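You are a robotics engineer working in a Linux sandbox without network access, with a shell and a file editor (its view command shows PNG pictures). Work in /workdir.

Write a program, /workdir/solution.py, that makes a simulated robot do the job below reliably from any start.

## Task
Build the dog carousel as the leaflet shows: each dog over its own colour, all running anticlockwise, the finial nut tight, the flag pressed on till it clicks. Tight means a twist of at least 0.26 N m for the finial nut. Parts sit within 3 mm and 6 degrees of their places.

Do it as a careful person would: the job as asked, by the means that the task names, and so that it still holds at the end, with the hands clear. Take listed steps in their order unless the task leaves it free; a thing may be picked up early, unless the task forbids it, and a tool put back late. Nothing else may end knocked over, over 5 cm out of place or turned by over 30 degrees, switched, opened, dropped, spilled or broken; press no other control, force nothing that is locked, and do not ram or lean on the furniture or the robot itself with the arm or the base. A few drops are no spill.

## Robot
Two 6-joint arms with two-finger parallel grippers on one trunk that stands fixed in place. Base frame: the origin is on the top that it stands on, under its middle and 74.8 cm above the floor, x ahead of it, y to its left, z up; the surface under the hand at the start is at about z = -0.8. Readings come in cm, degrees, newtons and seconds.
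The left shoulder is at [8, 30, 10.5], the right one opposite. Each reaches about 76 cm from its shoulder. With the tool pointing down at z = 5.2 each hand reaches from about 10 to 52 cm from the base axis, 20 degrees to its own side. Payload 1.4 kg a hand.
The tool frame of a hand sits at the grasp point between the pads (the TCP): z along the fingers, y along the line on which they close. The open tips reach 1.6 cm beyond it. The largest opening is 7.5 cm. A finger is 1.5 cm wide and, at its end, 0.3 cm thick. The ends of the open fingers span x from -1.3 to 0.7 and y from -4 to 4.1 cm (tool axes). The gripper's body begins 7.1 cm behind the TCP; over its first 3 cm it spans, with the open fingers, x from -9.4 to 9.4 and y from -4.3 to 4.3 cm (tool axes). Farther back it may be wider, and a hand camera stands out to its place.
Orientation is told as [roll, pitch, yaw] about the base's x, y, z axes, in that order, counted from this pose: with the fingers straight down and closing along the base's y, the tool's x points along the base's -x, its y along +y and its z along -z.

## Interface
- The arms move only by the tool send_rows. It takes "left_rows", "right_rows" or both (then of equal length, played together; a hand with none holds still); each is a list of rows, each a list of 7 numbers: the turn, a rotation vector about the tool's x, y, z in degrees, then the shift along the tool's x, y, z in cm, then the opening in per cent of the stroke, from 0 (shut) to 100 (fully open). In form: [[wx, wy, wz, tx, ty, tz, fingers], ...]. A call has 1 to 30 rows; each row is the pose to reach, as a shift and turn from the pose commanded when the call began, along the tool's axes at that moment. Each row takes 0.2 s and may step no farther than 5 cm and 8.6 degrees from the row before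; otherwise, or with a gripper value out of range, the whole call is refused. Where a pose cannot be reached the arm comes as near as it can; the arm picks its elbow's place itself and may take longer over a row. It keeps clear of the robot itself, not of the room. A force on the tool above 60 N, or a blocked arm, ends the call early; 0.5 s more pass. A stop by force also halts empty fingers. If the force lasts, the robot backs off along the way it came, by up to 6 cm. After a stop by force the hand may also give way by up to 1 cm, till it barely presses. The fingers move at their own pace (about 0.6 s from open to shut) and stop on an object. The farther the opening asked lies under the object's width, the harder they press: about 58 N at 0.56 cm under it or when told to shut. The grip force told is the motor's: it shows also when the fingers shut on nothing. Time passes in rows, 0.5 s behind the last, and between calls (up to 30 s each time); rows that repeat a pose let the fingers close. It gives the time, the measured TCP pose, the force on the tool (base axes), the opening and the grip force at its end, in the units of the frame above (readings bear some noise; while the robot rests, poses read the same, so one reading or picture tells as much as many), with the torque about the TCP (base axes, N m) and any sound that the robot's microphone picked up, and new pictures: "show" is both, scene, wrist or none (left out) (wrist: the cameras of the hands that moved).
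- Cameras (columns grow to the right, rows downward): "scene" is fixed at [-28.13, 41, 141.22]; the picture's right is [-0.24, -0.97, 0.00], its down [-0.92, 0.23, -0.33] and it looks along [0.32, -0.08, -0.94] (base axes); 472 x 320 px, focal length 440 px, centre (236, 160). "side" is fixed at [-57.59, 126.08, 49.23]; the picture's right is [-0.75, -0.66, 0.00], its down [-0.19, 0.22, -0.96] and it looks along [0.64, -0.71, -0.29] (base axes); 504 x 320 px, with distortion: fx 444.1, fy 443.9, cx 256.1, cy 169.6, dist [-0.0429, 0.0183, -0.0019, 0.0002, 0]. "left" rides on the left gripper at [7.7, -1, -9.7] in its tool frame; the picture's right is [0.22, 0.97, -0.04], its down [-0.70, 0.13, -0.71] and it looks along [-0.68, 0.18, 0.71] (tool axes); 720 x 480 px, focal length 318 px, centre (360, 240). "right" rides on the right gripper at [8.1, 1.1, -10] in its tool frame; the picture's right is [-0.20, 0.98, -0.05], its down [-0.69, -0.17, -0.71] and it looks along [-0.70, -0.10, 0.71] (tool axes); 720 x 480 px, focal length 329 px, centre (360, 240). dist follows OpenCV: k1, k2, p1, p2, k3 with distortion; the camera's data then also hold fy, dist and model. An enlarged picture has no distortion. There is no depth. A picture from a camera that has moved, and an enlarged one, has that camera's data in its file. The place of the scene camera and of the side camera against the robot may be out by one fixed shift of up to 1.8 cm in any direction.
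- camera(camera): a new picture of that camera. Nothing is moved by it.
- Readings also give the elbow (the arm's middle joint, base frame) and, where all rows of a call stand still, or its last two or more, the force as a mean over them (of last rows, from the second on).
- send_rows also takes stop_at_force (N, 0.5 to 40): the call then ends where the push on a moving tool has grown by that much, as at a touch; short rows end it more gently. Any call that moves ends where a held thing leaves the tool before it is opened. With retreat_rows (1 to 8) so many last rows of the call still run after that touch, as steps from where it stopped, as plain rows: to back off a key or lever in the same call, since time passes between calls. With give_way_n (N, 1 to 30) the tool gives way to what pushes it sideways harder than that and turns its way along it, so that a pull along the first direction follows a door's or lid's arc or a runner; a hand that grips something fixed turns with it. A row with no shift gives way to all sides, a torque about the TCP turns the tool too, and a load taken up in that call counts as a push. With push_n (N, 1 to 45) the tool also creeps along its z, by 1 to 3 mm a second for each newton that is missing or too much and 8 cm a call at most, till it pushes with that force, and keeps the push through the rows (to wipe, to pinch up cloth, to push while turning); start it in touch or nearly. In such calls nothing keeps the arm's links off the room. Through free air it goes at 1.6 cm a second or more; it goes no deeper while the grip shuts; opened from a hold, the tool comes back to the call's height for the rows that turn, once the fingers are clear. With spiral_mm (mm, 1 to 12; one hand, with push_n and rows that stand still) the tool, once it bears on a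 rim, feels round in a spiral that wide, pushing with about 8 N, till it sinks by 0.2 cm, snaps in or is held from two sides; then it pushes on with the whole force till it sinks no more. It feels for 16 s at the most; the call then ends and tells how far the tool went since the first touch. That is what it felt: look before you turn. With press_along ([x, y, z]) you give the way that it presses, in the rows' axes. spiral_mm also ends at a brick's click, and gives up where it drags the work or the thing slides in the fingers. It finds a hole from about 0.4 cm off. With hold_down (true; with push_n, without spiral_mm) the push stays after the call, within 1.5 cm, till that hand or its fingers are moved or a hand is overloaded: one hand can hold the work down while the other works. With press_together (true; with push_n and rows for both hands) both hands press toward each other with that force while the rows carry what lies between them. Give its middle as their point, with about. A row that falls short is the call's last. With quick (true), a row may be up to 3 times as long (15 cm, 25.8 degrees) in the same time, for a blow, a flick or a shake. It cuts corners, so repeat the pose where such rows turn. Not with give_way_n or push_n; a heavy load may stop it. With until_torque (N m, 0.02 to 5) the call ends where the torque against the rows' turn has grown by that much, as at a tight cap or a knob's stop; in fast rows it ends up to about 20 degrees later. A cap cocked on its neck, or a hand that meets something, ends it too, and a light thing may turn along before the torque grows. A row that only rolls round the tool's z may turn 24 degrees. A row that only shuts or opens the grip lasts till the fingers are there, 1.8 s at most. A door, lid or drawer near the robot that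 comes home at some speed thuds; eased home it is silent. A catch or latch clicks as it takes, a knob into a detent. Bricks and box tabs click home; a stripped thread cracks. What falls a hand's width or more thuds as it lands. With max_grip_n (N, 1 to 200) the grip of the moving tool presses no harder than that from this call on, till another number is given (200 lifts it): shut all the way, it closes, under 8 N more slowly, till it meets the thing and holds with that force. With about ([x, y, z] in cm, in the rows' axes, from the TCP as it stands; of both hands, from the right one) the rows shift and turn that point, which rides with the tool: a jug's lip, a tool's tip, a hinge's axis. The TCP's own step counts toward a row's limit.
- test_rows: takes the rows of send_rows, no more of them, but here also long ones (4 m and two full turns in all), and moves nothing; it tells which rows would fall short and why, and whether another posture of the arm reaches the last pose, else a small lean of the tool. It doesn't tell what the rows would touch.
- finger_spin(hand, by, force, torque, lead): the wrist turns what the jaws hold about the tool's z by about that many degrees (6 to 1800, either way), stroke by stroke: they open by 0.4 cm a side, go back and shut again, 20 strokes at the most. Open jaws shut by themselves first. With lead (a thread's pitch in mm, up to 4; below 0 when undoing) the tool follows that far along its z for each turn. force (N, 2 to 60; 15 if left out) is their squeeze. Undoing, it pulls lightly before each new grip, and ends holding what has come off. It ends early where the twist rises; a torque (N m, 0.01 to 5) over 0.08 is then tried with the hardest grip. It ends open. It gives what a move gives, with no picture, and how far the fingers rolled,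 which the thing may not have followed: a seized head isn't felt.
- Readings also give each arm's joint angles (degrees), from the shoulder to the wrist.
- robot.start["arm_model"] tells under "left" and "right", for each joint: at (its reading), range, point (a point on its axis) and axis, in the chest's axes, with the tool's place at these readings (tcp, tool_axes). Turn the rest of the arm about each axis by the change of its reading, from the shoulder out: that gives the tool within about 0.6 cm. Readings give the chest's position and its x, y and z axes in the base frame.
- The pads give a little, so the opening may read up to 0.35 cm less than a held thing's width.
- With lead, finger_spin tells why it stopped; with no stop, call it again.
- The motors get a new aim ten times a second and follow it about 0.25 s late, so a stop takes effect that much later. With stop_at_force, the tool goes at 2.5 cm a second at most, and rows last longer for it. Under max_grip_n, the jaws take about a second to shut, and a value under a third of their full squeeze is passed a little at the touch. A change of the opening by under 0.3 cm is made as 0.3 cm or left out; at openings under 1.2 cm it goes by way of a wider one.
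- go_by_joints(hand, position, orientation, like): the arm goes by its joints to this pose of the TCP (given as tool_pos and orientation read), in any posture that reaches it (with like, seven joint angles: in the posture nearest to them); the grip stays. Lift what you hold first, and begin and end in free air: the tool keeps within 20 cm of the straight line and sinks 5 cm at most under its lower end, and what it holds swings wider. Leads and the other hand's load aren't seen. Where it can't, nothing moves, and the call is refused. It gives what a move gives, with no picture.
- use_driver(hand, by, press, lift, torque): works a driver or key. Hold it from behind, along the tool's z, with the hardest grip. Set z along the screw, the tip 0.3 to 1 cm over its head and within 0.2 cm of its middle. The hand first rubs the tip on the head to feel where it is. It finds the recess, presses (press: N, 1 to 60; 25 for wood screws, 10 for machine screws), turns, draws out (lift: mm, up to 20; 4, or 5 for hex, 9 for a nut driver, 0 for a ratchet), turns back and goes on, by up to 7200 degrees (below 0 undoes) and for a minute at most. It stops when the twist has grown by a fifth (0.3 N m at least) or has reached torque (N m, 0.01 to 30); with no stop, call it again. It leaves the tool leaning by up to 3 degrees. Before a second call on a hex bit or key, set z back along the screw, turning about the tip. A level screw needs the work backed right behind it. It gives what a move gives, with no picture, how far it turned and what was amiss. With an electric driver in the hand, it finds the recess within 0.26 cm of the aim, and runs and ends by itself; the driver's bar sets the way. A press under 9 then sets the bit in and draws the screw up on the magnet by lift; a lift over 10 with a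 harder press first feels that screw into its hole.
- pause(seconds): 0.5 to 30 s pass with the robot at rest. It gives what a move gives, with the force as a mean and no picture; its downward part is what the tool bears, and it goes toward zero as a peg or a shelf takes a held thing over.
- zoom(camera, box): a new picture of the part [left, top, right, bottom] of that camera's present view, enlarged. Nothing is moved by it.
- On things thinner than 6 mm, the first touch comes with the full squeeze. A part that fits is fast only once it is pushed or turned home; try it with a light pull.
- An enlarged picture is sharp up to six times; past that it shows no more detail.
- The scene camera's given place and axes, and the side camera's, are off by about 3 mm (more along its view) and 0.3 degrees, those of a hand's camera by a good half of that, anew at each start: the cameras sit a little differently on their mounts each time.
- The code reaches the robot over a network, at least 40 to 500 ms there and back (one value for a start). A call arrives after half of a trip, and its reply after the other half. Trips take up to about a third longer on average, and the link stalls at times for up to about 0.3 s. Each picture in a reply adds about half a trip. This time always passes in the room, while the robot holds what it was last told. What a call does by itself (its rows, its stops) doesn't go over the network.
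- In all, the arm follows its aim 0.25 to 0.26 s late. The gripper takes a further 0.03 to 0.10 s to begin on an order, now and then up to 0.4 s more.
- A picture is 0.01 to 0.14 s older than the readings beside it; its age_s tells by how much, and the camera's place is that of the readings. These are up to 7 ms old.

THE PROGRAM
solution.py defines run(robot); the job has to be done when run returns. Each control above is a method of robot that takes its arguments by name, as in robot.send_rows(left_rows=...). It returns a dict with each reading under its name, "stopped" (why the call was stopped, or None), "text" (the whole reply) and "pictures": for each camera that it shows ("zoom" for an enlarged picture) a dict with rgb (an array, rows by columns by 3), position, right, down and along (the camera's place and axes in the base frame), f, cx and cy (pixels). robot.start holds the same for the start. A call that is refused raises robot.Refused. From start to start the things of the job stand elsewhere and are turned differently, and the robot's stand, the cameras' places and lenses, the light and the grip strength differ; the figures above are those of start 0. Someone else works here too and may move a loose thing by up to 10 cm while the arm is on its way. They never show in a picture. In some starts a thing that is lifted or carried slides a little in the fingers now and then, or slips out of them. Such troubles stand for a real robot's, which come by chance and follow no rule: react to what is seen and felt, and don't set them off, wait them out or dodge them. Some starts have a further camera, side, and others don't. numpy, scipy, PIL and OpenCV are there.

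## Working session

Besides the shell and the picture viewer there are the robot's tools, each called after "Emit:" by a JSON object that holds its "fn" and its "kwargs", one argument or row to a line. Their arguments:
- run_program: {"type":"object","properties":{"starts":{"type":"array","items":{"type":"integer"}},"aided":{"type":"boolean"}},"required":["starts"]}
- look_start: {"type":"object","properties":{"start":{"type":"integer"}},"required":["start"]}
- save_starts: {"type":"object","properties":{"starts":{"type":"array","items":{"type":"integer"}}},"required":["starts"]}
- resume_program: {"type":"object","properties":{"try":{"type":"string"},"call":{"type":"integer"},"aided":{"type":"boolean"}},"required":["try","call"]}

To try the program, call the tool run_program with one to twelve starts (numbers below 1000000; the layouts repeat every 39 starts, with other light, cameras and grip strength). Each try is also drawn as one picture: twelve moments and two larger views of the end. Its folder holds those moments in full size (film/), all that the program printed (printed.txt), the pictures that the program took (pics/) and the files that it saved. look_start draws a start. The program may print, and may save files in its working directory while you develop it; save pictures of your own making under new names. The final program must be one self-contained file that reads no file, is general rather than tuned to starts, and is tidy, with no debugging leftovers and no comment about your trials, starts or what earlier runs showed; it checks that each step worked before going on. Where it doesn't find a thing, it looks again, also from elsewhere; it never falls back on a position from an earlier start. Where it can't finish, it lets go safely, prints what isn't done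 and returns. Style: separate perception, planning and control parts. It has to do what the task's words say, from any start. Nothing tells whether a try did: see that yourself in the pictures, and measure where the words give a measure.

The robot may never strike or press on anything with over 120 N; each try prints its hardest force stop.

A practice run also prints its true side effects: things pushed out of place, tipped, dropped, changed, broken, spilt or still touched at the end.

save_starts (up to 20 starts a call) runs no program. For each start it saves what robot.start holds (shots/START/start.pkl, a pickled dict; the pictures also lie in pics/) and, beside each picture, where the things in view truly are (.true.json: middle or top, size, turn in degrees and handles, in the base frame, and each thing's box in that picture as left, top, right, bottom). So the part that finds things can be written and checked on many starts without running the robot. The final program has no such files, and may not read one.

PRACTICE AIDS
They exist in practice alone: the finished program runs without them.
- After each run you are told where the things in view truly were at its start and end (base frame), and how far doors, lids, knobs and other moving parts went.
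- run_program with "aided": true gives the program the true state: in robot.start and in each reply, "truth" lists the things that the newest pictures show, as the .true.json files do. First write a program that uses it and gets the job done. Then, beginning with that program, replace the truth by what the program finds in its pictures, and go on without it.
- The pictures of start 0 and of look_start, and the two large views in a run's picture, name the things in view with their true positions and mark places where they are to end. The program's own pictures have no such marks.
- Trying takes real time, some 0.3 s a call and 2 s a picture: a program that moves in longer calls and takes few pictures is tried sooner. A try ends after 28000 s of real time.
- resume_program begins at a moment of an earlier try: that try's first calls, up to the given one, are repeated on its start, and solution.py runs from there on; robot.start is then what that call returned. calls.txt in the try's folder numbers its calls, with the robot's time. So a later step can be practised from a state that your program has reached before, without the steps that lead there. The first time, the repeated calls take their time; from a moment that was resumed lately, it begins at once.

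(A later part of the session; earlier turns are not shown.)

Emit:
{"fn": "run_program", "kwargs": {
  "starts": [20,13,21,17,16,22,62,24,25,26,27,28],
  "aided": true
}}

```text
start 20: the program ran to its end; ended at 2731 s after 1826 calls; force stops 0; side effects: none; picture: runs/033_start20/film.png
truly, at the start (base frame, cm): carousel deck middle [41.1, 22.2, 9.0], turned -2.0 degrees; column foot middle [17.1, 48.7, 0.0], turned -141.0 degrees; carousel column middle [42.5, 34.0, 4.2], turned -176.0 degrees; carousel ceiling middle [45.2, 46.0, 1.1], turned -95.0 degrees; striped carousel roof middle [44.5, 3.4, 1.9], turned 163.0 degrees; carousel pole middle [23.4, 40.9, 5.8], turned -86.0 degrees; red card dog middle [21.3, -2.4, 1.0], turned 115.0 degrees; carousel pole middle [21.9, 37.4, 5.8], turned 115.0 degrees; orange card dog middle [28.4, 10.0, 1.0], turned 76.0 degrees; carousel pole middle [20.5, 34.0, 5.8], turned -170.0 degrees; yellow card dog middle [17.5, 20.0, 1.0], turned 41.0 degrees; carousel pole middle [26.8, 39.4, 5.8], turned 12.0 degrees; green card dog middle [53.8, 28.5, 1.0], turned -115.0 degrees; carousel pole middle [25.4, 36.0, 5.8], turned 83.0 degrees; blue card dog middle [23.3, 8.9, 1.0], turned -104.0 degrees; carousel pole middle [23.9, 32.5, 5.8], turned 66.0 degrees
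truly, at the end (base frame, cm): carousel deck middle [41.1, 21.8, 9.0], turned -2.0 degrees; column foot middle [41.1, 21.8, 2.2], turned -114.0 degrees; carousel column middle [41.1, 21.9, 7.4], turned 167.0 degrees; carousel ceiling middle [41.1, 21.8, 12.5], turned -127.0 degrees; striped carousel roof middle [41.1, 21.8, 14.9], turned 179.0 degrees; carousel pole middle [45.9, 24.7, 5.9], turned -126.0 degrees; red card dog middle [41.4, 16.3, 4.7], turned 0.0 degrees; carousel pole middle [36.3, 19.0, 5.9], turned -16.0 degrees; orange card dog middle [46.1, 19.2, 4.7], turned 54.0 degrees; carousel pole middle [36.2, 24.5, 5.9], turned -103.0 degrees; yellow card dog middle [45.9, 24.9, 4.7], turned 119.0 degrees; carousel pole middle [46.0, 19.1, 5.9], turned -29.0 degrees; green card dog middle [40.9, 27.3, 4.7], turned 179.0 degrees; carousel pole middle [41.2, 16.2, 5.9], turned 19.0 degrees; blue card dog middle [36.2, 24.3, 4.7], turned -120.0 degrees; carousel pole middle [41.1, 27.3, 5.9], turned 102.0 degrees
The carousel is built.
calls 1826 wall 3951 cpu 484 MB 379

start 13: the program ran to its end; ended at 3820 s after 2069 calls; force stops 0; side effects: none; picture: runs/033_start13/film.png
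truly, at the start (base frame, cm): carousel deck middle [37.5, 47.5, 9.1], turned -93.0 degrees; column foot middle [27.9, 26.9, -0.1], turned -148.0 degrees; carousel column middle [19.2, 81.0, 4.2], turned 129.0 degrees; carousel ceiling middle [38.4, 68.7, 1.0], turned 62.0 degrees; striped carousel roof middle [43.7, 30.3, 1.9], turned -85.0 degrees; carousel pole middle [22.2, 65.4, 5.8], turned 28.0 degrees; red card dog middle [21.0, 26.3, 0.9], turned -22.0 degrees; carousel pole middle [21.4, 61.6, 5.8], turned -168.0 degrees; orange card dog middle [18.4, 20.4, 0.9], turned -124.0 degrees; carousel pole middle [20.7, 57.9, 5.8], turned 145.0 degrees; yellow card dog middle [50.1, 50.4, 0.9], turned -37.0 degrees; carousel pole middle [25.9, 64.7, 5.8], turned -150.0 degrees; green card dog middle [12.4, 63.4, 0.9], turned -158.0 degrees; carousel pole middle [25.2, 60.9, 5.8], turned 131.0 degrees; blue card dog middle [47.8, 44.3, 0.9], turned -120.0 degrees; carousel pole middle [24.5, 57.2, 5.8], turned -46.0 degrees
truly, at the end (base frame, cm): carousel deck middle [37.6, 47.6, 9.1], turned -89.0 degrees; column foot middle [37.6, 47.6, 2.1], turned -177.0 degrees; carousel column middle [37.7, 47.5, 7.4], turned 83.0 degrees; carousel ceiling middle [37.6, 47.5, 12.7], turned 33.0 degrees; striped carousel roof middle [37.6, 47.5, 15.1], turned -57.0 degrees; carousel pole middle [34.7, 52.2, 5.9], turned 38.0 degrees; red card dog middle [32.0, 47.0, 4.7], turned -90.0 degrees; carousel pole middle [35.1, 42.4, 5.9], turned -8.0 degrees; orange card dog middle [35.2, 42.4, 4.7], turned -30.0 degrees; carousel pole middle [43.4, 47.9, 5.9], turned 95.0 degrees; yellow card dog middle [40.8, 42.7, 4.7], turned 32.0 degrees; carousel pole middle [40.6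, 42.7, 5.9], turned 116.0 degrees; green card dog middle [43.4, 48.1, 4.7], turned 102.0 degrees; carousel pole middle [32.0, 47.2, 5.9], turned -48.0 degrees; blue card dog middle [40.1, 52.8, 4.7], turned 151.0 degrees; carousel pole middle [40.2, 52.7, 5.9], turned -61.0 degrees
Trying again: the red dog has shifted in the fingers
Trying again: the flag has shifted in the fingers
Trying again: the hands have no way to handle the nut
Trying again: the hands have no way to handle the nut
Trying again: the hands have no way to handle the nut
Trying again: the hands have no way to handle the nut
Not done: turning the green dog straight
calls 2069 wall 4907 cpu 681 MB 395

start 21: the program ran to its end; ended at 3029 s after 1743 calls; force stops 0; side effects: none; picture: runs/033_start21/film.png
truly, at the start (base frame, cm): carousel deck middle [35.1, 49.5, 9.4], turned -106.0 degrees; column foot middle [14.2, 56.4, 0.2], turned -157.0 degrees; carousel column middle [18.3, 66.7, 4.5], turned 65.0 degrees; carousel ceiling middle [42.4, 76.5, 1.3], turned -73.0 degrees; striped carousel roof middle [41.1, 28.8, 2.2], turned -125.0 degrees; carousel pole middle [26.1, 73.4, 6.1], turned 161.0 degrees; red card dog middle [22.4, 43.5, 1.2], turned 14.0 degrees; carousel pole middle [25.8, 69.6, 6.1], turned 39.0 degrees; orange card dog middle [27.5, 20.8, 1.2], turned 89.0 degrees; carousel pole middle [25.5, 65.8, 6.1], turned -40.0 degrees; yellow card dog middle [46.9, 48.3, 1.2], turned -26.0 degrees; carousel pole middle [29.9, 73.1, 6.1], turned 160.0 degrees; green card dog middle [29.5, 59.6, 1.2], turned 163.0 degrees; carousel pole middle [29.6, 69.3, 6.1], turned 122.0 degrees; blue card dog middle [18.5, 22.8, 1.2], turned -54.0 degrees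; carousel pole middle [29.3, 65.5, 6.1], turned -82.0 degrees
truly, at the end (base frame, cm): carousel deck middle [38.1, 52.8, 9.4], turned -88.0 degrees; column foot middle [38.0, 52.8, 2.4], turned -141.0 degrees; carousel column middle [38.0, 52.7, 7.7], turned 146.0 degrees; carousel ceiling middle [38.0, 52.8, 12.9], turned -85.0 degrees; striped carousel roof middle [38.0, 52.8, 15.4], turned -91.0 degrees; carousel pole middle [32.4, 52.3, 6.2], turned 87.0 degrees; red card dog middle [32.4, 52.2, 5.0], turned -96.0 degrees; carousel pole middle [35.0, 57.6, 6.2], turned 74.0 degrees; orange card dog middle [35.8, 47.7, 5.0], turned -22.0 degrees; carousel pole middle [40.6, 57.9, 6.2], turned -71.0 degrees; yellow card dog middle [41.4, 48.1, 5.0], turned 32.0 degrees; carousel pole middle [35.7, 47.8, 6.2], turned 148.0 degrees; green card dog middle [43.6, 53.4, 5.0], turned 95.0 degrees; carousel pole middle [41.3, 48.1, 6.2], turned 69.0 degrees; blue card dog middle [40.4, 58.0, 5.0], turned 146.0 degrees; carousel pole middle [43.6, 53.2, 6.2], turned -136.0 degrees
Trying again: the green dog is not where it was
Trying again: the hands have no way to handle the flag
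Trying again: the hands have no way to handle the flag
Trying again: the hands have no way to handle the flag
Trying again: the hands have no way to handle the flag
Trying again: the hands have no way to handle the flag
Trying again: the hands have no way to handle the flag
Trying again: the hands have no way to handle the flag
Trying again: the hands have no way to handle the flag
Giving up: the flag could not be mounted
Not done: mounting the flag, turning the red dog straight
calls 1743 wall 4037 cpu 474 MB 428

start 17: the program ran to its end; ended at 2391 s after 1649 calls; force stops 0; side effects: none; picture: runs/033_start17/film.png
truly, at the start (base frame, cm): carousel deck middle [33.7, 14.7, 8.6], turned -112.0 degrees; column foot middle [44.6, 9.6, 0.1], turned 126.0 degrees; carousel column middle [17.4, 41.1, 4.1], turned 9.0 degrees; carousel ceiling middle [45.6, 41.1, 1.1], turned -72.0 degrees; striped carousel roof middle [40.6, -7.2, 1.9], turned -76.0 degrees; carousel pole middle [24.3, 36.9, 5.6], turned 108.0 degrees; red card dog middle [18.8, 20.4, 1.0], turned 149.0 degrees; carousel pole middle [23.5, 33.5, 5.6], turned 52.0 degrees; orange card dog middle [28.8, -10.2, 1.0], turned -115.0 degrees; carousel pole middle [22.6, 30.1, 5.6], turned 47.0 degrees; yellow card dog middle [25.9, -0.2, 1.0], turned -159.0 degrees; carousel pole middle [27.8, 36.0, 5.6], turned 51.0 degrees; green card dog middle [17.7, -4.9, 1.0], turned 172.0 degrees; carousel pole middle [26.9, 32.6, 5.6], turned 80.0 degrees; blue card dog middle [8.2, 10.6, 1.0], turned -28.0 degrees; carousel pole middle [26.0, 29.2, 5.6], turned -89.0 degrees
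truly, at the end (base frame, cm): carousel deck middle [33.3, 14.3, 8.6], turned 176.0 degrees; column foot middle [33.4, 14.4, 2.1], turned 46.0 degrees; carousel column middle [33.3, 14.3, 7.1], turned -174.0 degrees; carousel ceiling middle [33.3, 14.3, 11.9], turned 179.0 degrees; striped carousel roof middle [33.3, 14.3, 14.2], turned -125.0 degrees; carousel pole middle [28.7, 11.8, 5.7], turned -46.0 degrees; red card dog middle [33.3, 19.5, 4.5], turned 177.0 degrees; carousel pole middle [37.9, 16.8, 5.7], turned -12.0 degrees; orange card dog middle [28.9, 17.0, 4.5], turned -122.0 degrees; carousel pole middle [33.4, 19.5, 5.7], turned -75.0 degrees; yellow card dog middle [28.8, 11.7, 4.5], turned -61.0 degrees; carousel pole middle [33.2, 9.1, 5.7], turned -66.0 degrees; green card dog middle [33.3, 9.1, 4.5], turned -2.0 degrees; carousel pole middle [37.9, 11.6, 5.7], turned -29.0 degrees; blue card dog middle [38.0, 11.7, 4.5], turned 54.0 degrees; carousel pole middle [28.9, 17.1, 5.7], turned 101.0 degrees
Trying again: the green dog is not seen in its place
Trying again: the green dog is not seen in its place
Trying again: the green dog is not where it was
Trying again: the green dog is not where it was
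Trying again: the flag has shifted in the fingers
The carousel is built.
calls 1649 wall 3695 cpu 568 MB 379

start 16: the program ran to its end; ended at 3357 s after 2002 calls; force stops 0; side effects: none; picture: runs/033_start16/film.png
truly, at the start (base frame, cm): carousel deck middle [41.2, 20.8, 8.6], turned -98.0 degrees; column foot middle [41.9, 44.8, -0.2], turned 142.0 degrees; carousel column middle [36.7, 36.5, 3.9], turned 98.0 degrees; carousel ceiling middle [53.6, 41.0, 0.9], turned -120.0 degrees; striped carousel roof middle [43.0, -0.6, 1.7], turned -101.0 degrees; carousel pole middle [27.3, 42.5, 5.5], turned 75.0 degrees; red card dog middle [31.1, 0.0, 0.8], turned 59.0 degrees; carousel pole middle [25.8, 39.3, 5.5], turned -20.0 degrees; orange card dog middle [26.8, 29.9, 0.8], turned 2.0 degrees; carousel pole middle [24.2, 36.0, 5.5], turned 101.0 degrees; yellow card dog middle [16.3, 40.3, 0.8], turned -53.0 degrees; carousel pole middle [30.6, 41.0, 5.5], turned -141.0 degrees; green card dog middle [53.3, 24.9, 0.8], turned 96.0 degrees; carousel pole middle [29.1, 37.7, 5.5], turned -105.0 degrees; blue card dog middle [31.8, 9.1, 0.8], turned -100.0 degrees; carousel pole middle [27.5, 34.4, 5.5], turned 78.0 degrees
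truly, at the end (base frame, cm): carousel deck middle [41.0, 20.7, 8.6], turned -143.0 degrees; column foot middle [41.0, 20.6, 1.9], turned 104.0 degrees; carousel column middle [41.1, 20.6, 7.0], turned -16.0 degrees; carousel ceiling middle [41.1, 20.6, 12.0], turned 128.0 degrees; striped carousel roof middle [41.1, 20.6, 14.3], turned -109.0 degrees; carousel pole middle [39.2, 15.6, 5.6], turned -40.0 degrees; red card dog middle [37.5, 24.7, 4.4], turned -142.0 degrees; carousel pole middle [42.9, 25.8, 5.6], turned -1.0 degrees; orange card dog middle [35.8, 19.6, 4.4], turned -81.0 degrees; carousel pole middle [37.7, 24.8, 5.6], turned -90.0 degrees; yellow card dog middle [39.3, 15.6, 4.4], turned -20.0 degrees; carousel pole middle [44.4, 16.6, 5.6], turned 142.0 degrees; green card dog middle [44.5, 16.7, 4.4], turned 38.0 degrees; carousel pole middle [46.5, 21.7, 5.6], turned -146.0 degrees; blue card dog middle [46.5, 21.8, 4.4], turned 98.0 degrees; carousel pole middle [35.8, 19.8, 5.6], turned -55.0 degrees
Trying again: the ceiling is not where it was
The carousel is built.
calls 2002 wall 4457 cpu 631 MB 379

start 22: the program ran to its end; ended at 3331 s after 1992 calls; force stops 0; side effects: none; picture: runs/033_start22/film.png
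truly, at the start (base frame, cm): carousel deck middle [33.6, 10.3, 9.5], turned -88.0 degrees; column foot middle [12.5, 10.3, 0.4], turned -122.0 degrees; carousel column middle [23.6, 38.9, 4.7], turned -93.0 degrees; carousel ceiling middle [37.0, 27.7, 1.5], turned 178.0 degrees; striped carousel roof middle [41.2, -9.2, 2.4], turned -73.0 degrees; carousel pole middle [17.6, 25.9, 6.3], turned 170.0 degrees; red card dog middle [25.5, -15.3, 1.4], turned 140.0 degrees; carousel pole middle [15.8, 22.6, 6.3], turned -10.0 degrees; orange card dog middle [5.2, -11.1, 1.4], turned 154.0 degrees; carousel pole middle [14.0, 19.4, 6.3], turned -113.0 degrees; yellow card dog middle [32.2, -20.5, 1.4], turned -90.0 degrees; carousel pole middle [20.9, 24.1, 6.3], turned -23.0 degrees; green card dog middle [23.1, -6.3, 1.4], turned 1.0 degrees; carousel pole middle [19.1, 20.8, 6.3], turned 73.0 degrees; blue card dog middle [47.3, 12.3, 1.4], turned -179.0 degrees; carousel pole middle [17.3, 17.6, 6.3], turned -147.0 degrees
truly, at the end (base frame, cm): carousel deck middle [35.3, 11.9, 9.5], turned -110.0 degrees; column foot middle [35.3, 11.9, 2.6], turned -8.0 degrees; carousel column middle [35.4, 11.8, 7.8], turned -117.0 degrees; carousel ceiling middle [35.3, 11.9, 13.0], turned 128.0 degrees; striped carousel roof middle [35.4, 11.9, 15.4], turned -78.0 degrees; carousel pole middle [29.9, 13.6, 6.4], turned 22.0 degrees; red card dog middle [29.9, 13.5, 5.1], turned -105.0 degrees; carousel pole middle [34.1, 17.4, 6.4], turned 47.0 degrees; orange card dog middle [31.3, 8.0, 5.1], turned -50.0 degrees; carousel pole middle [39.6, 15.7, 6.4], turned -45.0 degrees; yellow card dog middle [36.6, 6.6, 5.1], turned 9.0 degrees; carousel pole middle [40.7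, 10.2, 6.4], turned -64.0 degrees; green card dog middle [40.8, 10.3, 5.1], turned 70.0 degrees; carousel pole middle [31.2, 8.1, 6.4], turned 21.0 degrees; blue card dog middle [39.5, 15.8, 5.1], turned 134.0 degrees; carousel pole middle [36.5, 6.6, 6.4], turned -173.0 degrees
Trying again: the purple dog is not seen in its place
Trying again: the purple dog is not seen in its place
Trying again: the purple dog is not where it was
Trying again: the purple dog is not where it was
Trying again: the left arm is at the end of its reach
Trying again: the carousel is not where it was
The carousel is built.
calls 1992 wall 4520 cpu 567 MB 403

start 62: the program ran to its end; ended at 1176 s after 795 calls; force stops 0; side effects: none; picture: runs/033_start62/film.png
truly, at the start (base frame, cm): carousel deck middle [31.1, 23.4, 8.2], turned -141.0 degrees; column foot middle [47.3, 14.3, -0.3], turned -47.0 degrees; carousel column middle [21.5, 55.1, 3.7], turned 144.0 degrees; carousel ceiling middle [41.7, 40.5, 0.7], turned -90.0 degrees; striped carousel roof middle [41.8, 2.5, 1.5], turned -4.0 degrees; carousel pole middle [23.4, 47.3, 5.2], turned -78.0 degrees; red card dog middle [11.7, 10.5, 0.6], turned 60.0 degrees; carousel pole middle [24.3, 43.9, 5.2], turned -38.0 degrees; orange card dog middle [13.7, 23.1, 0.6], turned 66.0 degrees; carousel pole middle [25.3, 40.4, 5.2], turned 86.0 degrees; yellow card dog middle [20.1, 7.8, 0.6], turned 168.0 degrees; carousel pole middle [26.9, 48.2, 5.2], turned 24.0 degrees; green card dog middle [8.4, 13.7, 0.6], turned 158.0 degrees; carousel pole middle [27.8, 44.8, 5.2], turned 145.0 degrees; blue card dog middle [30.4, 7.6, 0.6], turned 113.0 degrees; carousel pole middle [28.7, 41.3, 5.2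], turned -159.0 degrees
truly, at the end (base frame, cm): carousel deck middle [31.3, 23.3, 8.2], turned -144.0 degrees; column foot middle [31.3, 23.3, 1.7], turned -57.0 degrees; carousel column middle [31.3, 23.3, 6.7], turned 64.0 degrees; carousel ceiling middle [41.7, 40.5, 0.7], turned -90.0 degrees; striped carousel roof middle [41.8, 2.5, 1.5], turned -4.0 degrees; carousel pole middle [34.6, 19.2, 5.3], turned -175.0 degrees; red card dog middle [11.7, 10.5, 0.6], turned 60.0 degrees; carousel pole middle [28.1, 27.4, 5.3], turned -76.0 degrees; orange card dog middle [12.7, 24.3, 0.6], turned 78.0 degrees; carousel pole middle [26.0, 22.7, 5.3], turned 17.0 degrees; yellow card dog middle [29.3, 18.4, 4.1], turned -23.0 degrees; carousel pole middle [36.6, 24.1, 5.3], turned -59.0 degrees; green card dog middle [34.7, 19.3, 4.1], turned 49.0 degrees; carousel pole middle [33.4, 28.2, 5.3], turned 105.0 degrees; blue card dog middle [36.6, 24.2, 4.1], turned 95.0 degrees; carousel pole middle [29.2, 18.4, 5.3], turned 103.0 degrees
Trying again: the hands have no way to handle the orange dog
Trying again: the hands have no way to handle the orange dog
Trying again: the hands have no way to handle the orange dog
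Trying again: the hands have no way to handle the orange dog
Trying again: the hands have no way to handle the orange dog
Trying again: the hands have no way to handle the orange dog
Trying again: the hands have no way to handle the orange dog
Trying again: the hands have no way to handle the orange dog
Trying again: the hands have no way to handle the orange dog
Trying again: the hands have no way to handle the orange dog
Giving up: the orange dog could not be mounted
Not done: mounting the orange dog, mounting the red dog, mounting the purple dog, mounting the ceiling, mounting the roof, mounting the nut, mounting the flag, turning the green dog straight, getting the finial nut tight
calls 795 wall 1288 cpu 175 MB 380

start 24: the program ran to its end; ended at 2337 s after 1578 calls; force stops 0; side effects: none; picture: runs/033_start24/film.png
truly, at the start (base frame, cm): carousel deck middle [36.5, 5.0, 8.9], turned -67.0 degrees; column foot middle [48.7, 13.1, 0.0], turned 44.0 degrees; carousel column middle [17.2, 21.3, 4.2], turned -156.0 degrees; carousel ceiling middle [39.4, 29.3, 1.0], turned -74.0 degrees; striped carousel roof middle [37.7, -16.9, 1.9], turned 28.0 degrees; carousel pole middle [21.0, 26.5, 5.7], turned -79.0 degrees; red card dog middle [22.8, -1.6, 0.9], turned 88.0 degrees; carousel pole middle [22.0, 22.9, 5.7], turned -119.0 degrees; orange card dog middle [5.6, -9.7, 0.9], turned 84.0 degrees; carousel pole middle [22.9, 19.3, 5.7], turned -148.0 degrees; yellow card dog middle [10.4, -3.2, 0.9], turned 22.0 degrees; carousel pole middle [24.6, 27.4, 5.7], turned 27.0 degrees; green card dog middle [19.2, 11.4, 0.9], turned -59.0 degrees; carousel pole middle [25.6, 23.8, 5.7], turned -36.0 degrees; blue card dog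 middle [27.4, 12.4, 0.9], turned 180.0 degrees; carousel pole middle [26.5, 20.2, 5.7], turned -111.0 degrees
truly, at the end (base frame, cm): carousel deck middle [36.4, 4.7, 8.9], turned -75.0 degrees; column foot middle [36.4, 4.7, 2.1], turned -1.0 degrees; carousel column middle [36.4, 4.7, 7.3], turned 157.0 degrees; carousel ceiling middle [36.4, 4.7, 12.4], turned -118.0 degrees; striped carousel roof middle [36.4, 4.7, 14.8], turned 43.0 degrees; carousel pole middle [32.2, 8.5, 5.8], turned -19.0 degrees; red card dog middle [31.3, 2.9, 4.6], turned -71.0 degrees; carousel pole middle [37.8, 10.1, 5.8], turned -43.0 degrees; orange card dog middle [35.4, -0.8, 4.6], turned -9.0 degrees; carousel pole middle [35.3, -0.7, 5.8], turned -176.0 degrees; yellow card dog middle [40.7, 1.0, 4.6], turned 45.0 degrees; carousel pole middle [31.2, 3.1, 5.8], turned -76.0 degrees; green card dog middle [41.6, 6.6, 4.6], turned 106.0 degrees; carousel pole middle [41.7, 6.4, 5.8], turned -22.0 degrees; blue card dog middle [37.6, 10.1, 4.6], turned 166.0 degrees; carousel pole middle [40.6, 1.0, 5.8], turned -125.0 degrees
Trying again: the left arm is at the end of its reach
Trying again: the left arm was stopped: held up
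The carousel is built.
calls 1578 wall 3216 cpu 400 MB 380

start 25: the program ran to its end; ended at 1442 s after 794 calls; force stops 0; side effects: none; picture: runs/033_start25/film.png
truly, at the start (base frame, cm): carousel deck middle [28.8, 53.6, 9.0], turned -67.0 degrees; column foot middle [-3.5, 67.1, 0.4], turned -49.0 degrees; carousel column middle [9.7, 64.6, 4.4], turned -125.0 degrees; carousel ceiling middle [34.8, 71.4, 1.4], turned -157.0 degrees; striped carousel roof middle [36.2, 33.3, 2.2], turned -84.0 degrees; carousel pole middle [15.9, 67.6, 5.9], turned -167.0 degrees; red card dog middle [13.0, 44.2, 1.3], turned -16.0 degrees; carousel pole middle [15.6, 64.0, 5.9], turned 177.0 degrees; orange card dog middle [19.4, 46.5, 1.3], turned -68.0 degrees; carousel pole middle [15.3, 60.2, 5.9], turned 155.0 degrees; yellow card dog middle [43.9, 46.1, 1.3], turned -89.0 degrees; carousel pole middle [19.5, 68.1, 5.9], turned -77.0 degrees; green card dog middle [4.1, 49.8, 1.3], turned -73.0 degrees; carousel pole middle [19.2, 64.1, 5.9], turned -153.0 degrees; blue card dog middle [21.9, 34.2, 1.3], turned -169.0 degrees; carousel pole middle [19.1, 60.9, 5.9], turned 52.0 degrees
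truly, at the end (base frame, cm): carousel deck middle [28.8, 53.7, 9.0], turned -67.0 degrees; column foot middle [28.9, 53.6, 2.4], turned -97.0 degrees; carousel column middle [28.9, 53.6, 7.5], turned -85.0 degrees; carousel ceiling middle [34.8, 71.4, 1.4], turned -157.0 degrees; striped carousel roof middle [36.2, 33.3, 2.2], turned -84.0 degrees; carousel pole middle [33.8, 55.7, 6.0], turned 170.0 degrees; red card dog middle [13.0, 44.2, 1.3], turned -16.0 degrees; carousel pole middle [27.7, 61.1, 8.0], turned 113.0 degrees; orange card dog middle [19.4, 46.5, 1.3], turned -68.0 degrees; carousel pole middle [24.7, 59.1, 8.0], turned 96.0 degrees; yellow card dog middle [43.9, 46.1, 1.3], turned -89.0 degrees; carousel pole middle [20.5, 69.8, 0.4], turned -19.0 degrees; green card dog middle [4.1, 49.8, 1.3], turned -73.0 degrees; carousel pole middle [29.0, 57.7, 8.0], turned 159.0 degrees; blue card dog middle [21.9, 34.2, 1.3], turned -169.0 degrees; carousel pole middle [26.8, 56.1, 8.0], turned 0.0 degrees
Trying again: the pole is not where it was
Trying again: the pole does not go into its place
Trying again: the left arm was stopped
Trying again: the left arm was stopped
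Trying again: the left arm was stopped
Trying again: the left arm was stopped
Trying again: the pole has shifted in the fingers
Trying again: the left arm was stopped
Trying again: something has been moved
Trying again: the rack is not to be found
Trying again: the rack is not to be found
Trying again: the rack is not to be found
calls 794 wall 1862 cpu 186 MB 498

start 26: the program ran to its end; ended at 3022 s after 1735 calls; force stops 0; side effects: none; picture: runs/033_start26/film.png
truly, at the start (base frame, cm): carousel deck middle [35.3, -2.1, 8.6], turned 168.0 degrees; column foot middle [21.0, -9.6, 0.0], turned 111.0 degrees; carousel column middle [23.3, 30.9, 4.0], turned -59.0 degrees; carousel ceiling middle [36.5, 18.9, 1.0], turned -94.0 degrees; striped carousel roof middle [41.2, -16.5, 1.8], turned 16.0 degrees; carousel pole middle [11.5, 19.1, 5.5], turned 118.0 degrees; red card dog middle [21.2, 6.2, 0.9], turned 64.0 degrees; carousel pole middle [11.2, 15.6, 5.5], turned -99.0 degrees; orange card dog middle [5.0, -7.5, 0.9], turned -21.0 degrees; carousel pole middle [10.8, 12.0, 5.5], turned 20.0 degrees; yellow card dog middle [13.5, 4.8, 0.9], turned 58.0 degrees; carousel pole middle [15.0, 18.8, 5.5], turned 98.0 degrees; green card dog middle [18.9, -20.2, 0.9], turned 161.0 degrees; carousel pole middle [14.7, 15.3, 5.5], turned -141.0 degrees; blue card dog middle [23.9, -22.9, 0.9], turned 77.0 degrees; carousel pole middle [14.4, 11.7, 5.5], turned -67.0 degrees
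truly, at the end (base frame, cm): carousel deck middle [35.2, -1.9, 8.6], turned 172.0 degrees; column foot middle [35.3, -1.8, 2.0], turned 132.0 degrees; carousel column middle [35.3, -1.9, 7.0], turned -172.0 degrees; carousel ceiling middle [35.3, -1.9, 11.9], turned -118.0 degrees; striped carousel roof middle [35.3, -1.9, 14.2], turned 52.0 degrees; carousel pole middle [30.4, -4.1, 5.6], turned -4.0 degrees; red card dog middle [35.6, 3.5, 4.4], turned 172.0 degrees; carousel pole middle [34.7, -7.2, 5.6], turned -72.0 degrees; orange card dog middle [31.0, 1.3, 4.4], turned -130.0 degrees; carousel pole middle [35.8, 3.5, 5.6], turned 6.0 degrees; yellow card dog middle [30.5, -4.2, 4.4], turned -67.0 degrees; carousel pole middle [31.0, 1.4, 5.6], turned -26.0 degrees; green card dog middle [34.9, -7.2, 4.4], turned -7.0 degrees; carousel pole middle [39.5, -5.1, 5.6], turned -173.0 degrees; blue card dog middle [39.5, -5.0, 4.4], turned 51.0 degrees; carousel pole middle [40.2, 0.1, 5.6], turned -113.0 degrees
Trying again: the right arm is at the end of its reach
Trying again: the pole is not where it was
The carousel is built.
calls 1735 wall 4020 cpu 462 MB 437

start 27: the program ran to its end; ended at 2984 s after 2083 calls; force stops 0; side effects: none; picture: runs/033_start27/film.png
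truly, at the start (base frame, cm): carousel deck middle [39.4, 4.7, 8.5], turned 165.0 degrees; column foot middle [18.6, -3.9, -0.5], turned 149.0 degrees; carousel column middle [25.8, 12.9, 3.7], turned 116.0 degrees; carousel ceiling middle [39.9, 21.3, 0.6], turned -99.0 degrees; striped carousel roof middle [40.8, -14.6, 1.4], turned -75.0 degrees; carousel pole middle [13.4, 21.8, 5.3], turned -57.0 degrees; red card dog middle [16.8, -21.9, 0.5], turned 101.0 degrees; carousel pole middle [11.7, 18.5, 5.3], turned 28.0 degrees; orange card dog middle [28.8, -4.1, 0.5], turned 62.0 degrees; carousel pole middle [10.1, 15.1, 5.3], turned 128.0 degrees; yellow card dog middle [18.3, -30.6, 0.5], turned -78.0 degrees; carousel pole middle [16.7, 20.1, 5.3], turned 21.0 degrees; green card dog middle [17.9, -9.1, 0.5], turned -164.0 degrees; carousel pole middle [15.1, 16.8, 5.3], turned -46.0 degrees; blue card dog middle [22.0, 25.8, 0.5], turned 131.0 degrees; carousel pole middle [13.4, 13.5, 5.3], turned 78.0 degrees
truly, at the end (base frame, cm): carousel deck middle [39.6, 4.8, 8.5], turned 7.0 degrees; column foot middle [39.7, 4.8, 1.7], turned 35.0 degrees; carousel column middle [39.6, 4.9, 6.8], turned 0.0 degrees; carousel ceiling middle [39.6, 4.8, 11.9], turned 73.0 degrees; striped carousel roof middle [39.6, 4.8, 14.3], turned 142.0 degrees; carousel pole middle [44.9, 2.8, 5.4], turned -129.0 degrees; red card dog middle [40.7, -0.7, 4.2], turned -2.0 degrees; carousel pole middle [44.0, 8.4, 5.4], turned 177.0 degrees; orange card dog middle [44.9, 3.0, 4.2], turned 74.0 degrees; carousel pole middle [35.3, 1.3, 5.4], turned 69.0 degrees; yellow card dog middle [43.9, 8.5, 4.2], turned 124.0 degrees; carousel pole middle [40.5, -0.7, 5.4], turned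 -130.0 degrees; green card dog middle [38.6, 10.3, 4.2], turned -177.0 degrees; carousel pole middle [38.7, 10.3, 5.4], turned 117.0 degrees; blue card dog middle [34.3, 6.6, 4.2], turned -118.0 degrees; carousel pole middle [34.4, 6.8, 5.4], turned -87.0 degrees
Trying again: the flag is not seen over its place
Trying again: the flag has not clicked
Trying again: the flag has not clicked
Trying again: the flag has not clicked
Trying again: the flag has not clicked
Trying again: the flag has not clicked
Trying again: the flag has not clicked
Trying again: the flag has not clicked
Trying again: the hands have no way to handle the flag
Trying again: the hands have no way to handle the flag
Trying again: the hands have no way to handle the flag
Giving up: the flag could not be mounted
Not done: mounting the flag, turning the orange dog straight, turning the red dog straight
calls 2083 wall 4463 cpu 507 MB 401

start 28: the program did not end by itself; ended at 171 s after 94 calls; force stops 0; side effects: none; picture: runs/033_start28/film.png
truly, at the start (base frame, cm): carousel deck middle [35.1, 38.0, 9.0], turned 90.0 degrees; column foot middle [-0.5, 53.2, -0.2], turned 131.0 degrees; carousel column middle [46.4, 38.5, 4.1], turned -8.0 degrees; carousel ceiling middle [38.4, 59.0, 0.9], turned -100.0 degrees; striped carousel roof middle [42.0, 22.2, 1.8], turned -77.0 degrees; carousel pole middle [22.5, 61.2, 5.7], turned -58.0 degrees; red card dog middle [14.1, 10.4, 0.8], turned 134.0 degrees; carousel pole middle [22.7, 57.4, 5.7], turned 125.0 degrees; orange card dog middle [23.9, 8.5, 0.8], turned 52.0 degrees; carousel pole middle [22.8, 53.6, 5.7], turned 147.0 degrees; yellow card dog middle [24.6, 19.7, 0.8], turned 32.0 degrees; carousel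 pole middle [26.3, 61.3, 5.7], turned 130.0 degrees; green card dog middle [21.4, 28.4, 0.8], turned -41.0 degrees; carousel pole middle [26.5, 57.5, 5.7], turned -148.0 degrees; blue card dog middle [29.6, 13.6, 0.8], turned 129.0 degrees; carousel pole middle [26.6, 53.7, 5.7], turned -31.0 degrees
truly, at the end (base frame, cm): carousel deck middle [35.1, 38.0, 9.0], turned 90.0 degrees; column foot middle [-0.5, 53.2, -0.2], turned 131.0 degrees; carousel column middle [46.4, 38.5, 4.1], turned -8.0 degrees; carousel ceiling middle [38.4, 59.0, 0.9], turned -100.0 degrees; striped carousel roof middle [42.0, 22.2, 1.8], turned -77.0 degrees; carousel pole middle [22.5, 61.2, 5.7], turned -58.0 degrees; red card dog middle [14.1, 10.4, 0.8], turned 134.0 degrees; carousel pole middle [22.7, 57.4, 5.7], turned 125.0 degrees; orange card dog middle [23.9, 8.5, 0.8], turned 52.0 degrees; carousel pole middle [22.8, 53.6, 5.7], turned 147.0 degrees; yellow card dog middle [24.6, 19.7, 0.8], turned 32.0 degrees; carousel pole middle [26.3, 61.3, 5.7], turned 130.0 degrees; green card dog middle [21.4, 28.4, 0.8], turned -41.0 degrees; carousel pole middle [26.5, 57.5, 5.7], turned -148.0 degrees; blue card dog middle [29.6, 13.6, 0.8], turned 129.0 degrees; carousel pole middle [26.6, 53.7, 5.7], turned -31.0 degrees
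```

```bash
cd /workdir; d=runs/033_start28; ls $d | head -60 | tr '\n' ' '; echo; cat $d/printed.txt; tail -n 25 $d/log.txt | cut -c1-220; tail -n 4 $d/calls.txt | cut -c1-200; ls -la --time-style=full-iso $d/pics | tail -4; echo; tail -n 3 runs/032_start20/log.txt | cut -c1-200;  tail -n 3 runs/032_start20/calls.txt | cut -c1-200
```

```text
calls.txt film film.png log.txt moves.txt o0041_layout.jpg o0043_cal_0.jpg o0045_cal_0.jpg o0048_cal_0.jpg o0051_cal_0.jpg o0054_cal_0.jpg o0056_cal_0.jpg o0058_cal_0.jpg o0060_cal_0.jpg o0062_cal_0.jpg o0065_cal_0.jpg o0067_cal_0.jpg o0071_cal_0.jpg o0073_cal_0.jpg o0075_cal_0.jpg o0078_cal_0.jpg o0080_cal_0.jpg o0082_cal_0.jpg o0084_cal_0.jpg o0086_cal_0.jpg o0088_cal_0.jpg o0090_cal_0.jpg o0092_cal_0.jpg o0094_ref_deck_0.jpg o0094_ref_deck_1.jpg o0094_ref_deck_2.jpg pics printed.txt solution.py 
[41 34s c6]   find rack [24.4  58.06  0.4 ]y92 foot [-0.74 53.93  0.4 ]y0 column [46.19 38.98  0.4 ]y0 blue [29.45 14.04  0.4 ]y129 green [21.   29.12  0.4 ]y-41 yellow [24.1  20.27  0.4 ]y32 orange [23.48  8.94  0.4 ]y5
[41 34s c6] layout True scale 1.000 missing [] deck [34.84 38.63  0.4 ]y0
[43 41s c7] look left True 979 0.92 [-39. -39. 134.  69.  66. -91.] [-0.03 -0.33 -0.45 -1.51  0.05 -2.62 -1.28  0.53  0.77  0.   -0.   -0.03] 0.08%
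[45 45s c7] look left True 900 0.83 [ 61.  31.  63.  80. 117.  92.] [ 0.18  0.21 -0.53 -1.88  0.87 -2.51 -1.39  0.26  0.81  0.    0.05 -0.03] -0.05%
[48 52s c8] look left True 664 0.91 [-107.   18.   91.   75.   43.  101.] [ 0.38  0.43 -0.44 -1.92  0.66 -2.12 -1.37  0.45  0.85 -0.09 -0.   -0.05] 0.02%
[51 59s c8] look left True 603 0.86 [ 38. -42. 108.  54. 137. -99.] [ 0.51  0.27 -0.9  -1.51  0.76 -1.97 -1.42  0.5   0.65 -0.08  0.04 -0.01] 0.18%
[54 64s c8] look left True 201 0.90 [-58.  35.  61.  81.  47.   3.] [ 0.42  0.19 -0.82 -1.54  0.59 -2.02 -1.42  0.45  0.74 -0.05 -0.01  0.01] 0.08%
[56 66s c9] look left True 292 0.90 [-34. -25. 112.  85. 103.  80.] [ 0.44  0.22 -0.81 -1.68  0.57 -1.97 -1.41  0.44  0.75 -0.02 -0.03 -0.04] -0.07%
[58 69s c9] look left True 870 0.88 [-24. -23.  84.  84.  68.  78.] [ 0.41  0.21 -0.58 -1.94  0.59 -1.97 -1.44  0.45  0.88 -0.03 -0.05 -0.04] -0.11%
[60 73s c10] look left True 671 0.87 [ 23.   6. 106.  84. 138.  47.] [ 0.51  0.18 -0.66 -1.91  0.67 -1.82 -1.44  0.46  0.84 -0.05 -0.04 -0.05] -0.12%
[62 76s c10] look left True 423 0.89 [ 14. -27. 141.   7.  95.  74.] [ 0.47  0.15 -0.52 -2.04  0.68 -1.92 -1.45  0.45  0.88 -0.04 -0.04 -0.07] -0.15%
[65 82s c11] look left True 769 0.93 [-99.  14. 103.  77.  53. 104.] [ 0.5   0.18 -0.54 -2.    0.64 -1.88 -1.44  0.47  0.87 -0.06 -0.05 -0.06] -0.14%
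[67 85s c11] look left True 204 0.87 [-104.  -22.  124.   61.   36.   56.] [ 0.52  0.13 -0.49 -1.96  0.62 -1.83 -1.4   0.47  0.86 -0.04 -0.04 -0.08] -0.13%
[71 94s c12] look right True 990 0.83 [ 59.  24. 104.  -2.  73. -90.] [-0.02 -0.14 -0.11  2.11  0.58  1.97  0.03  0.38  0.52 -0.   -0.01 -0.  ] 0.00%
[73 99s c13] look right True 1162 0.83 [ 31.   9. 106.  57.  37.  28.] [-0.43 -0.02 -0.1   1.92  0.27  1.6  -0.2   0.58  0.66 -0.01  0.09 -0.02] 0.00%
[75 103s c13] look right True 982 0.71 [ 68. -24. 129.  35. 120. -14.] [-0.19  0.24 -0.13  1.41  0.35  1.94 -0.16  0.4   0.8   0.02  0.09 -0.01] 0.00%
[78 108s c14] look right True 553 0.94 [ 60.  50.  44.  64.  91. 107.] [-0.15  0.6  -0.13  1.09  0.46  1.95 -0.24  0.34  0.94  0.06  0.07  0.01] 0.00%
[80 111s c14] look right True 1206 0.88 [ 38. -15. 139. -20.  57. 104.] [-0.08  0.59  0.07  0.87  0.37  1.96 -0.21  0.33  1.02  0.09  0.04 -0.  ] 0.00%
[82 114s c15] look right True 487 0.87 [ 57.  48.  45.  75.  50. -10.] [-0.12  0.61  0.25  0.7   0.4   2.01 -0.19  0.39  1.08  0.09  0.01 -0.04] 0.00%
[84 117s c15] look right True 778 0.80 [ 61.  44.  52.  28. 106. -54.] [-0.12  0.72  0.31  0.59  0.35  1.96 -0.19  0.39  1.15  0.09  0.02 -0.05] 0.00%
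[86 120s c16] look right True 847 0.67 [  27.   27.   76.   73.   47. -103.] [-0.17  0.6   0.31  0.69  0.33  1.92 -0.21  0.45  1.12  0.06 -0.   -0.05] 0.00%
[88 123s c16] look right True 1152 0.84 [ 71. -16. 132.  15. 106. -91.] [-0.16  0.52  0.37  0.72  0.32  1.91 -0.18  0.46  1.08  0.05  0.01 -0.05] 0.00%
[90 127s c17] look right True 674 0.78 [ 55.  11. 118. -11. 111. -64.] [-0.09  0.52  0.23  0.85  0.29  1.93 -0.14  0.45  1.03  0.04  0.01 -0.05] 0.00%
[92 131s c17] look right True 1177 0.88 [51. 29. 50. 68. 60. 20.] [-0.07  0.49  0.12  1.    0.32  1.93 -0.15  0.45  0.97  0.05  0.02 -0.04] 0.00%
[94 140s c19]   _refit deck 0.93 n1926 g1 p5 d[ 0.    0.    0.08 -0.01 -0.    0.  ]
91 166.3 s send_rows
92 166.4 s camera
93 171.0 s send_rows
94 171.1 s zoom
-rw-r--r-- 1 agent agent    192 1970-01-01 00:00:00.000000000 +0000 110_right.json
-rw-r--r-- 1 agent agent 552155 1970-01-01 00:00:00.000000000 +0000 110_right.png
-rw-r--r-- 1 agent agent    193 1970-01-01 00:00:00.000000000 +0000 113_zoom.json
-rw-r--r-- 1 agent agent 219604 1970-01-01 00:00:00.000000000 +0000 113_zoom.png

[71 116s c14] look right True 681 0.54 [ 45.   5. 108.  36.  75. -79.] [ 0.19 -0.34 -0.38 -2.24 -0.88  0.72 -0.32  0.74  0.53 -0.01 -0.01 -0.01] 0.00%
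[73 122s c15] look right True 626 0.52 [ 20.   9. 106.  58.  37.  28.] [-0.8  -0.15 -0.43 -2.33 -1.39 -0.15 -0.67  0.99  0.52 -0.1  -0.   -0.03] 0.00%
[75 130s c15] look right True 354 0.76 [ 56.  50.  40.  84. 100. -43.] [-0.74  0.06 -0.5  -2.73 -1.41  0.2  -0.7   0.77  0.55 -0.06 -0.    0.05] 0.00%
75 140.5 s camera
76 147.3 s send_rows
77 147.4 s camera
```

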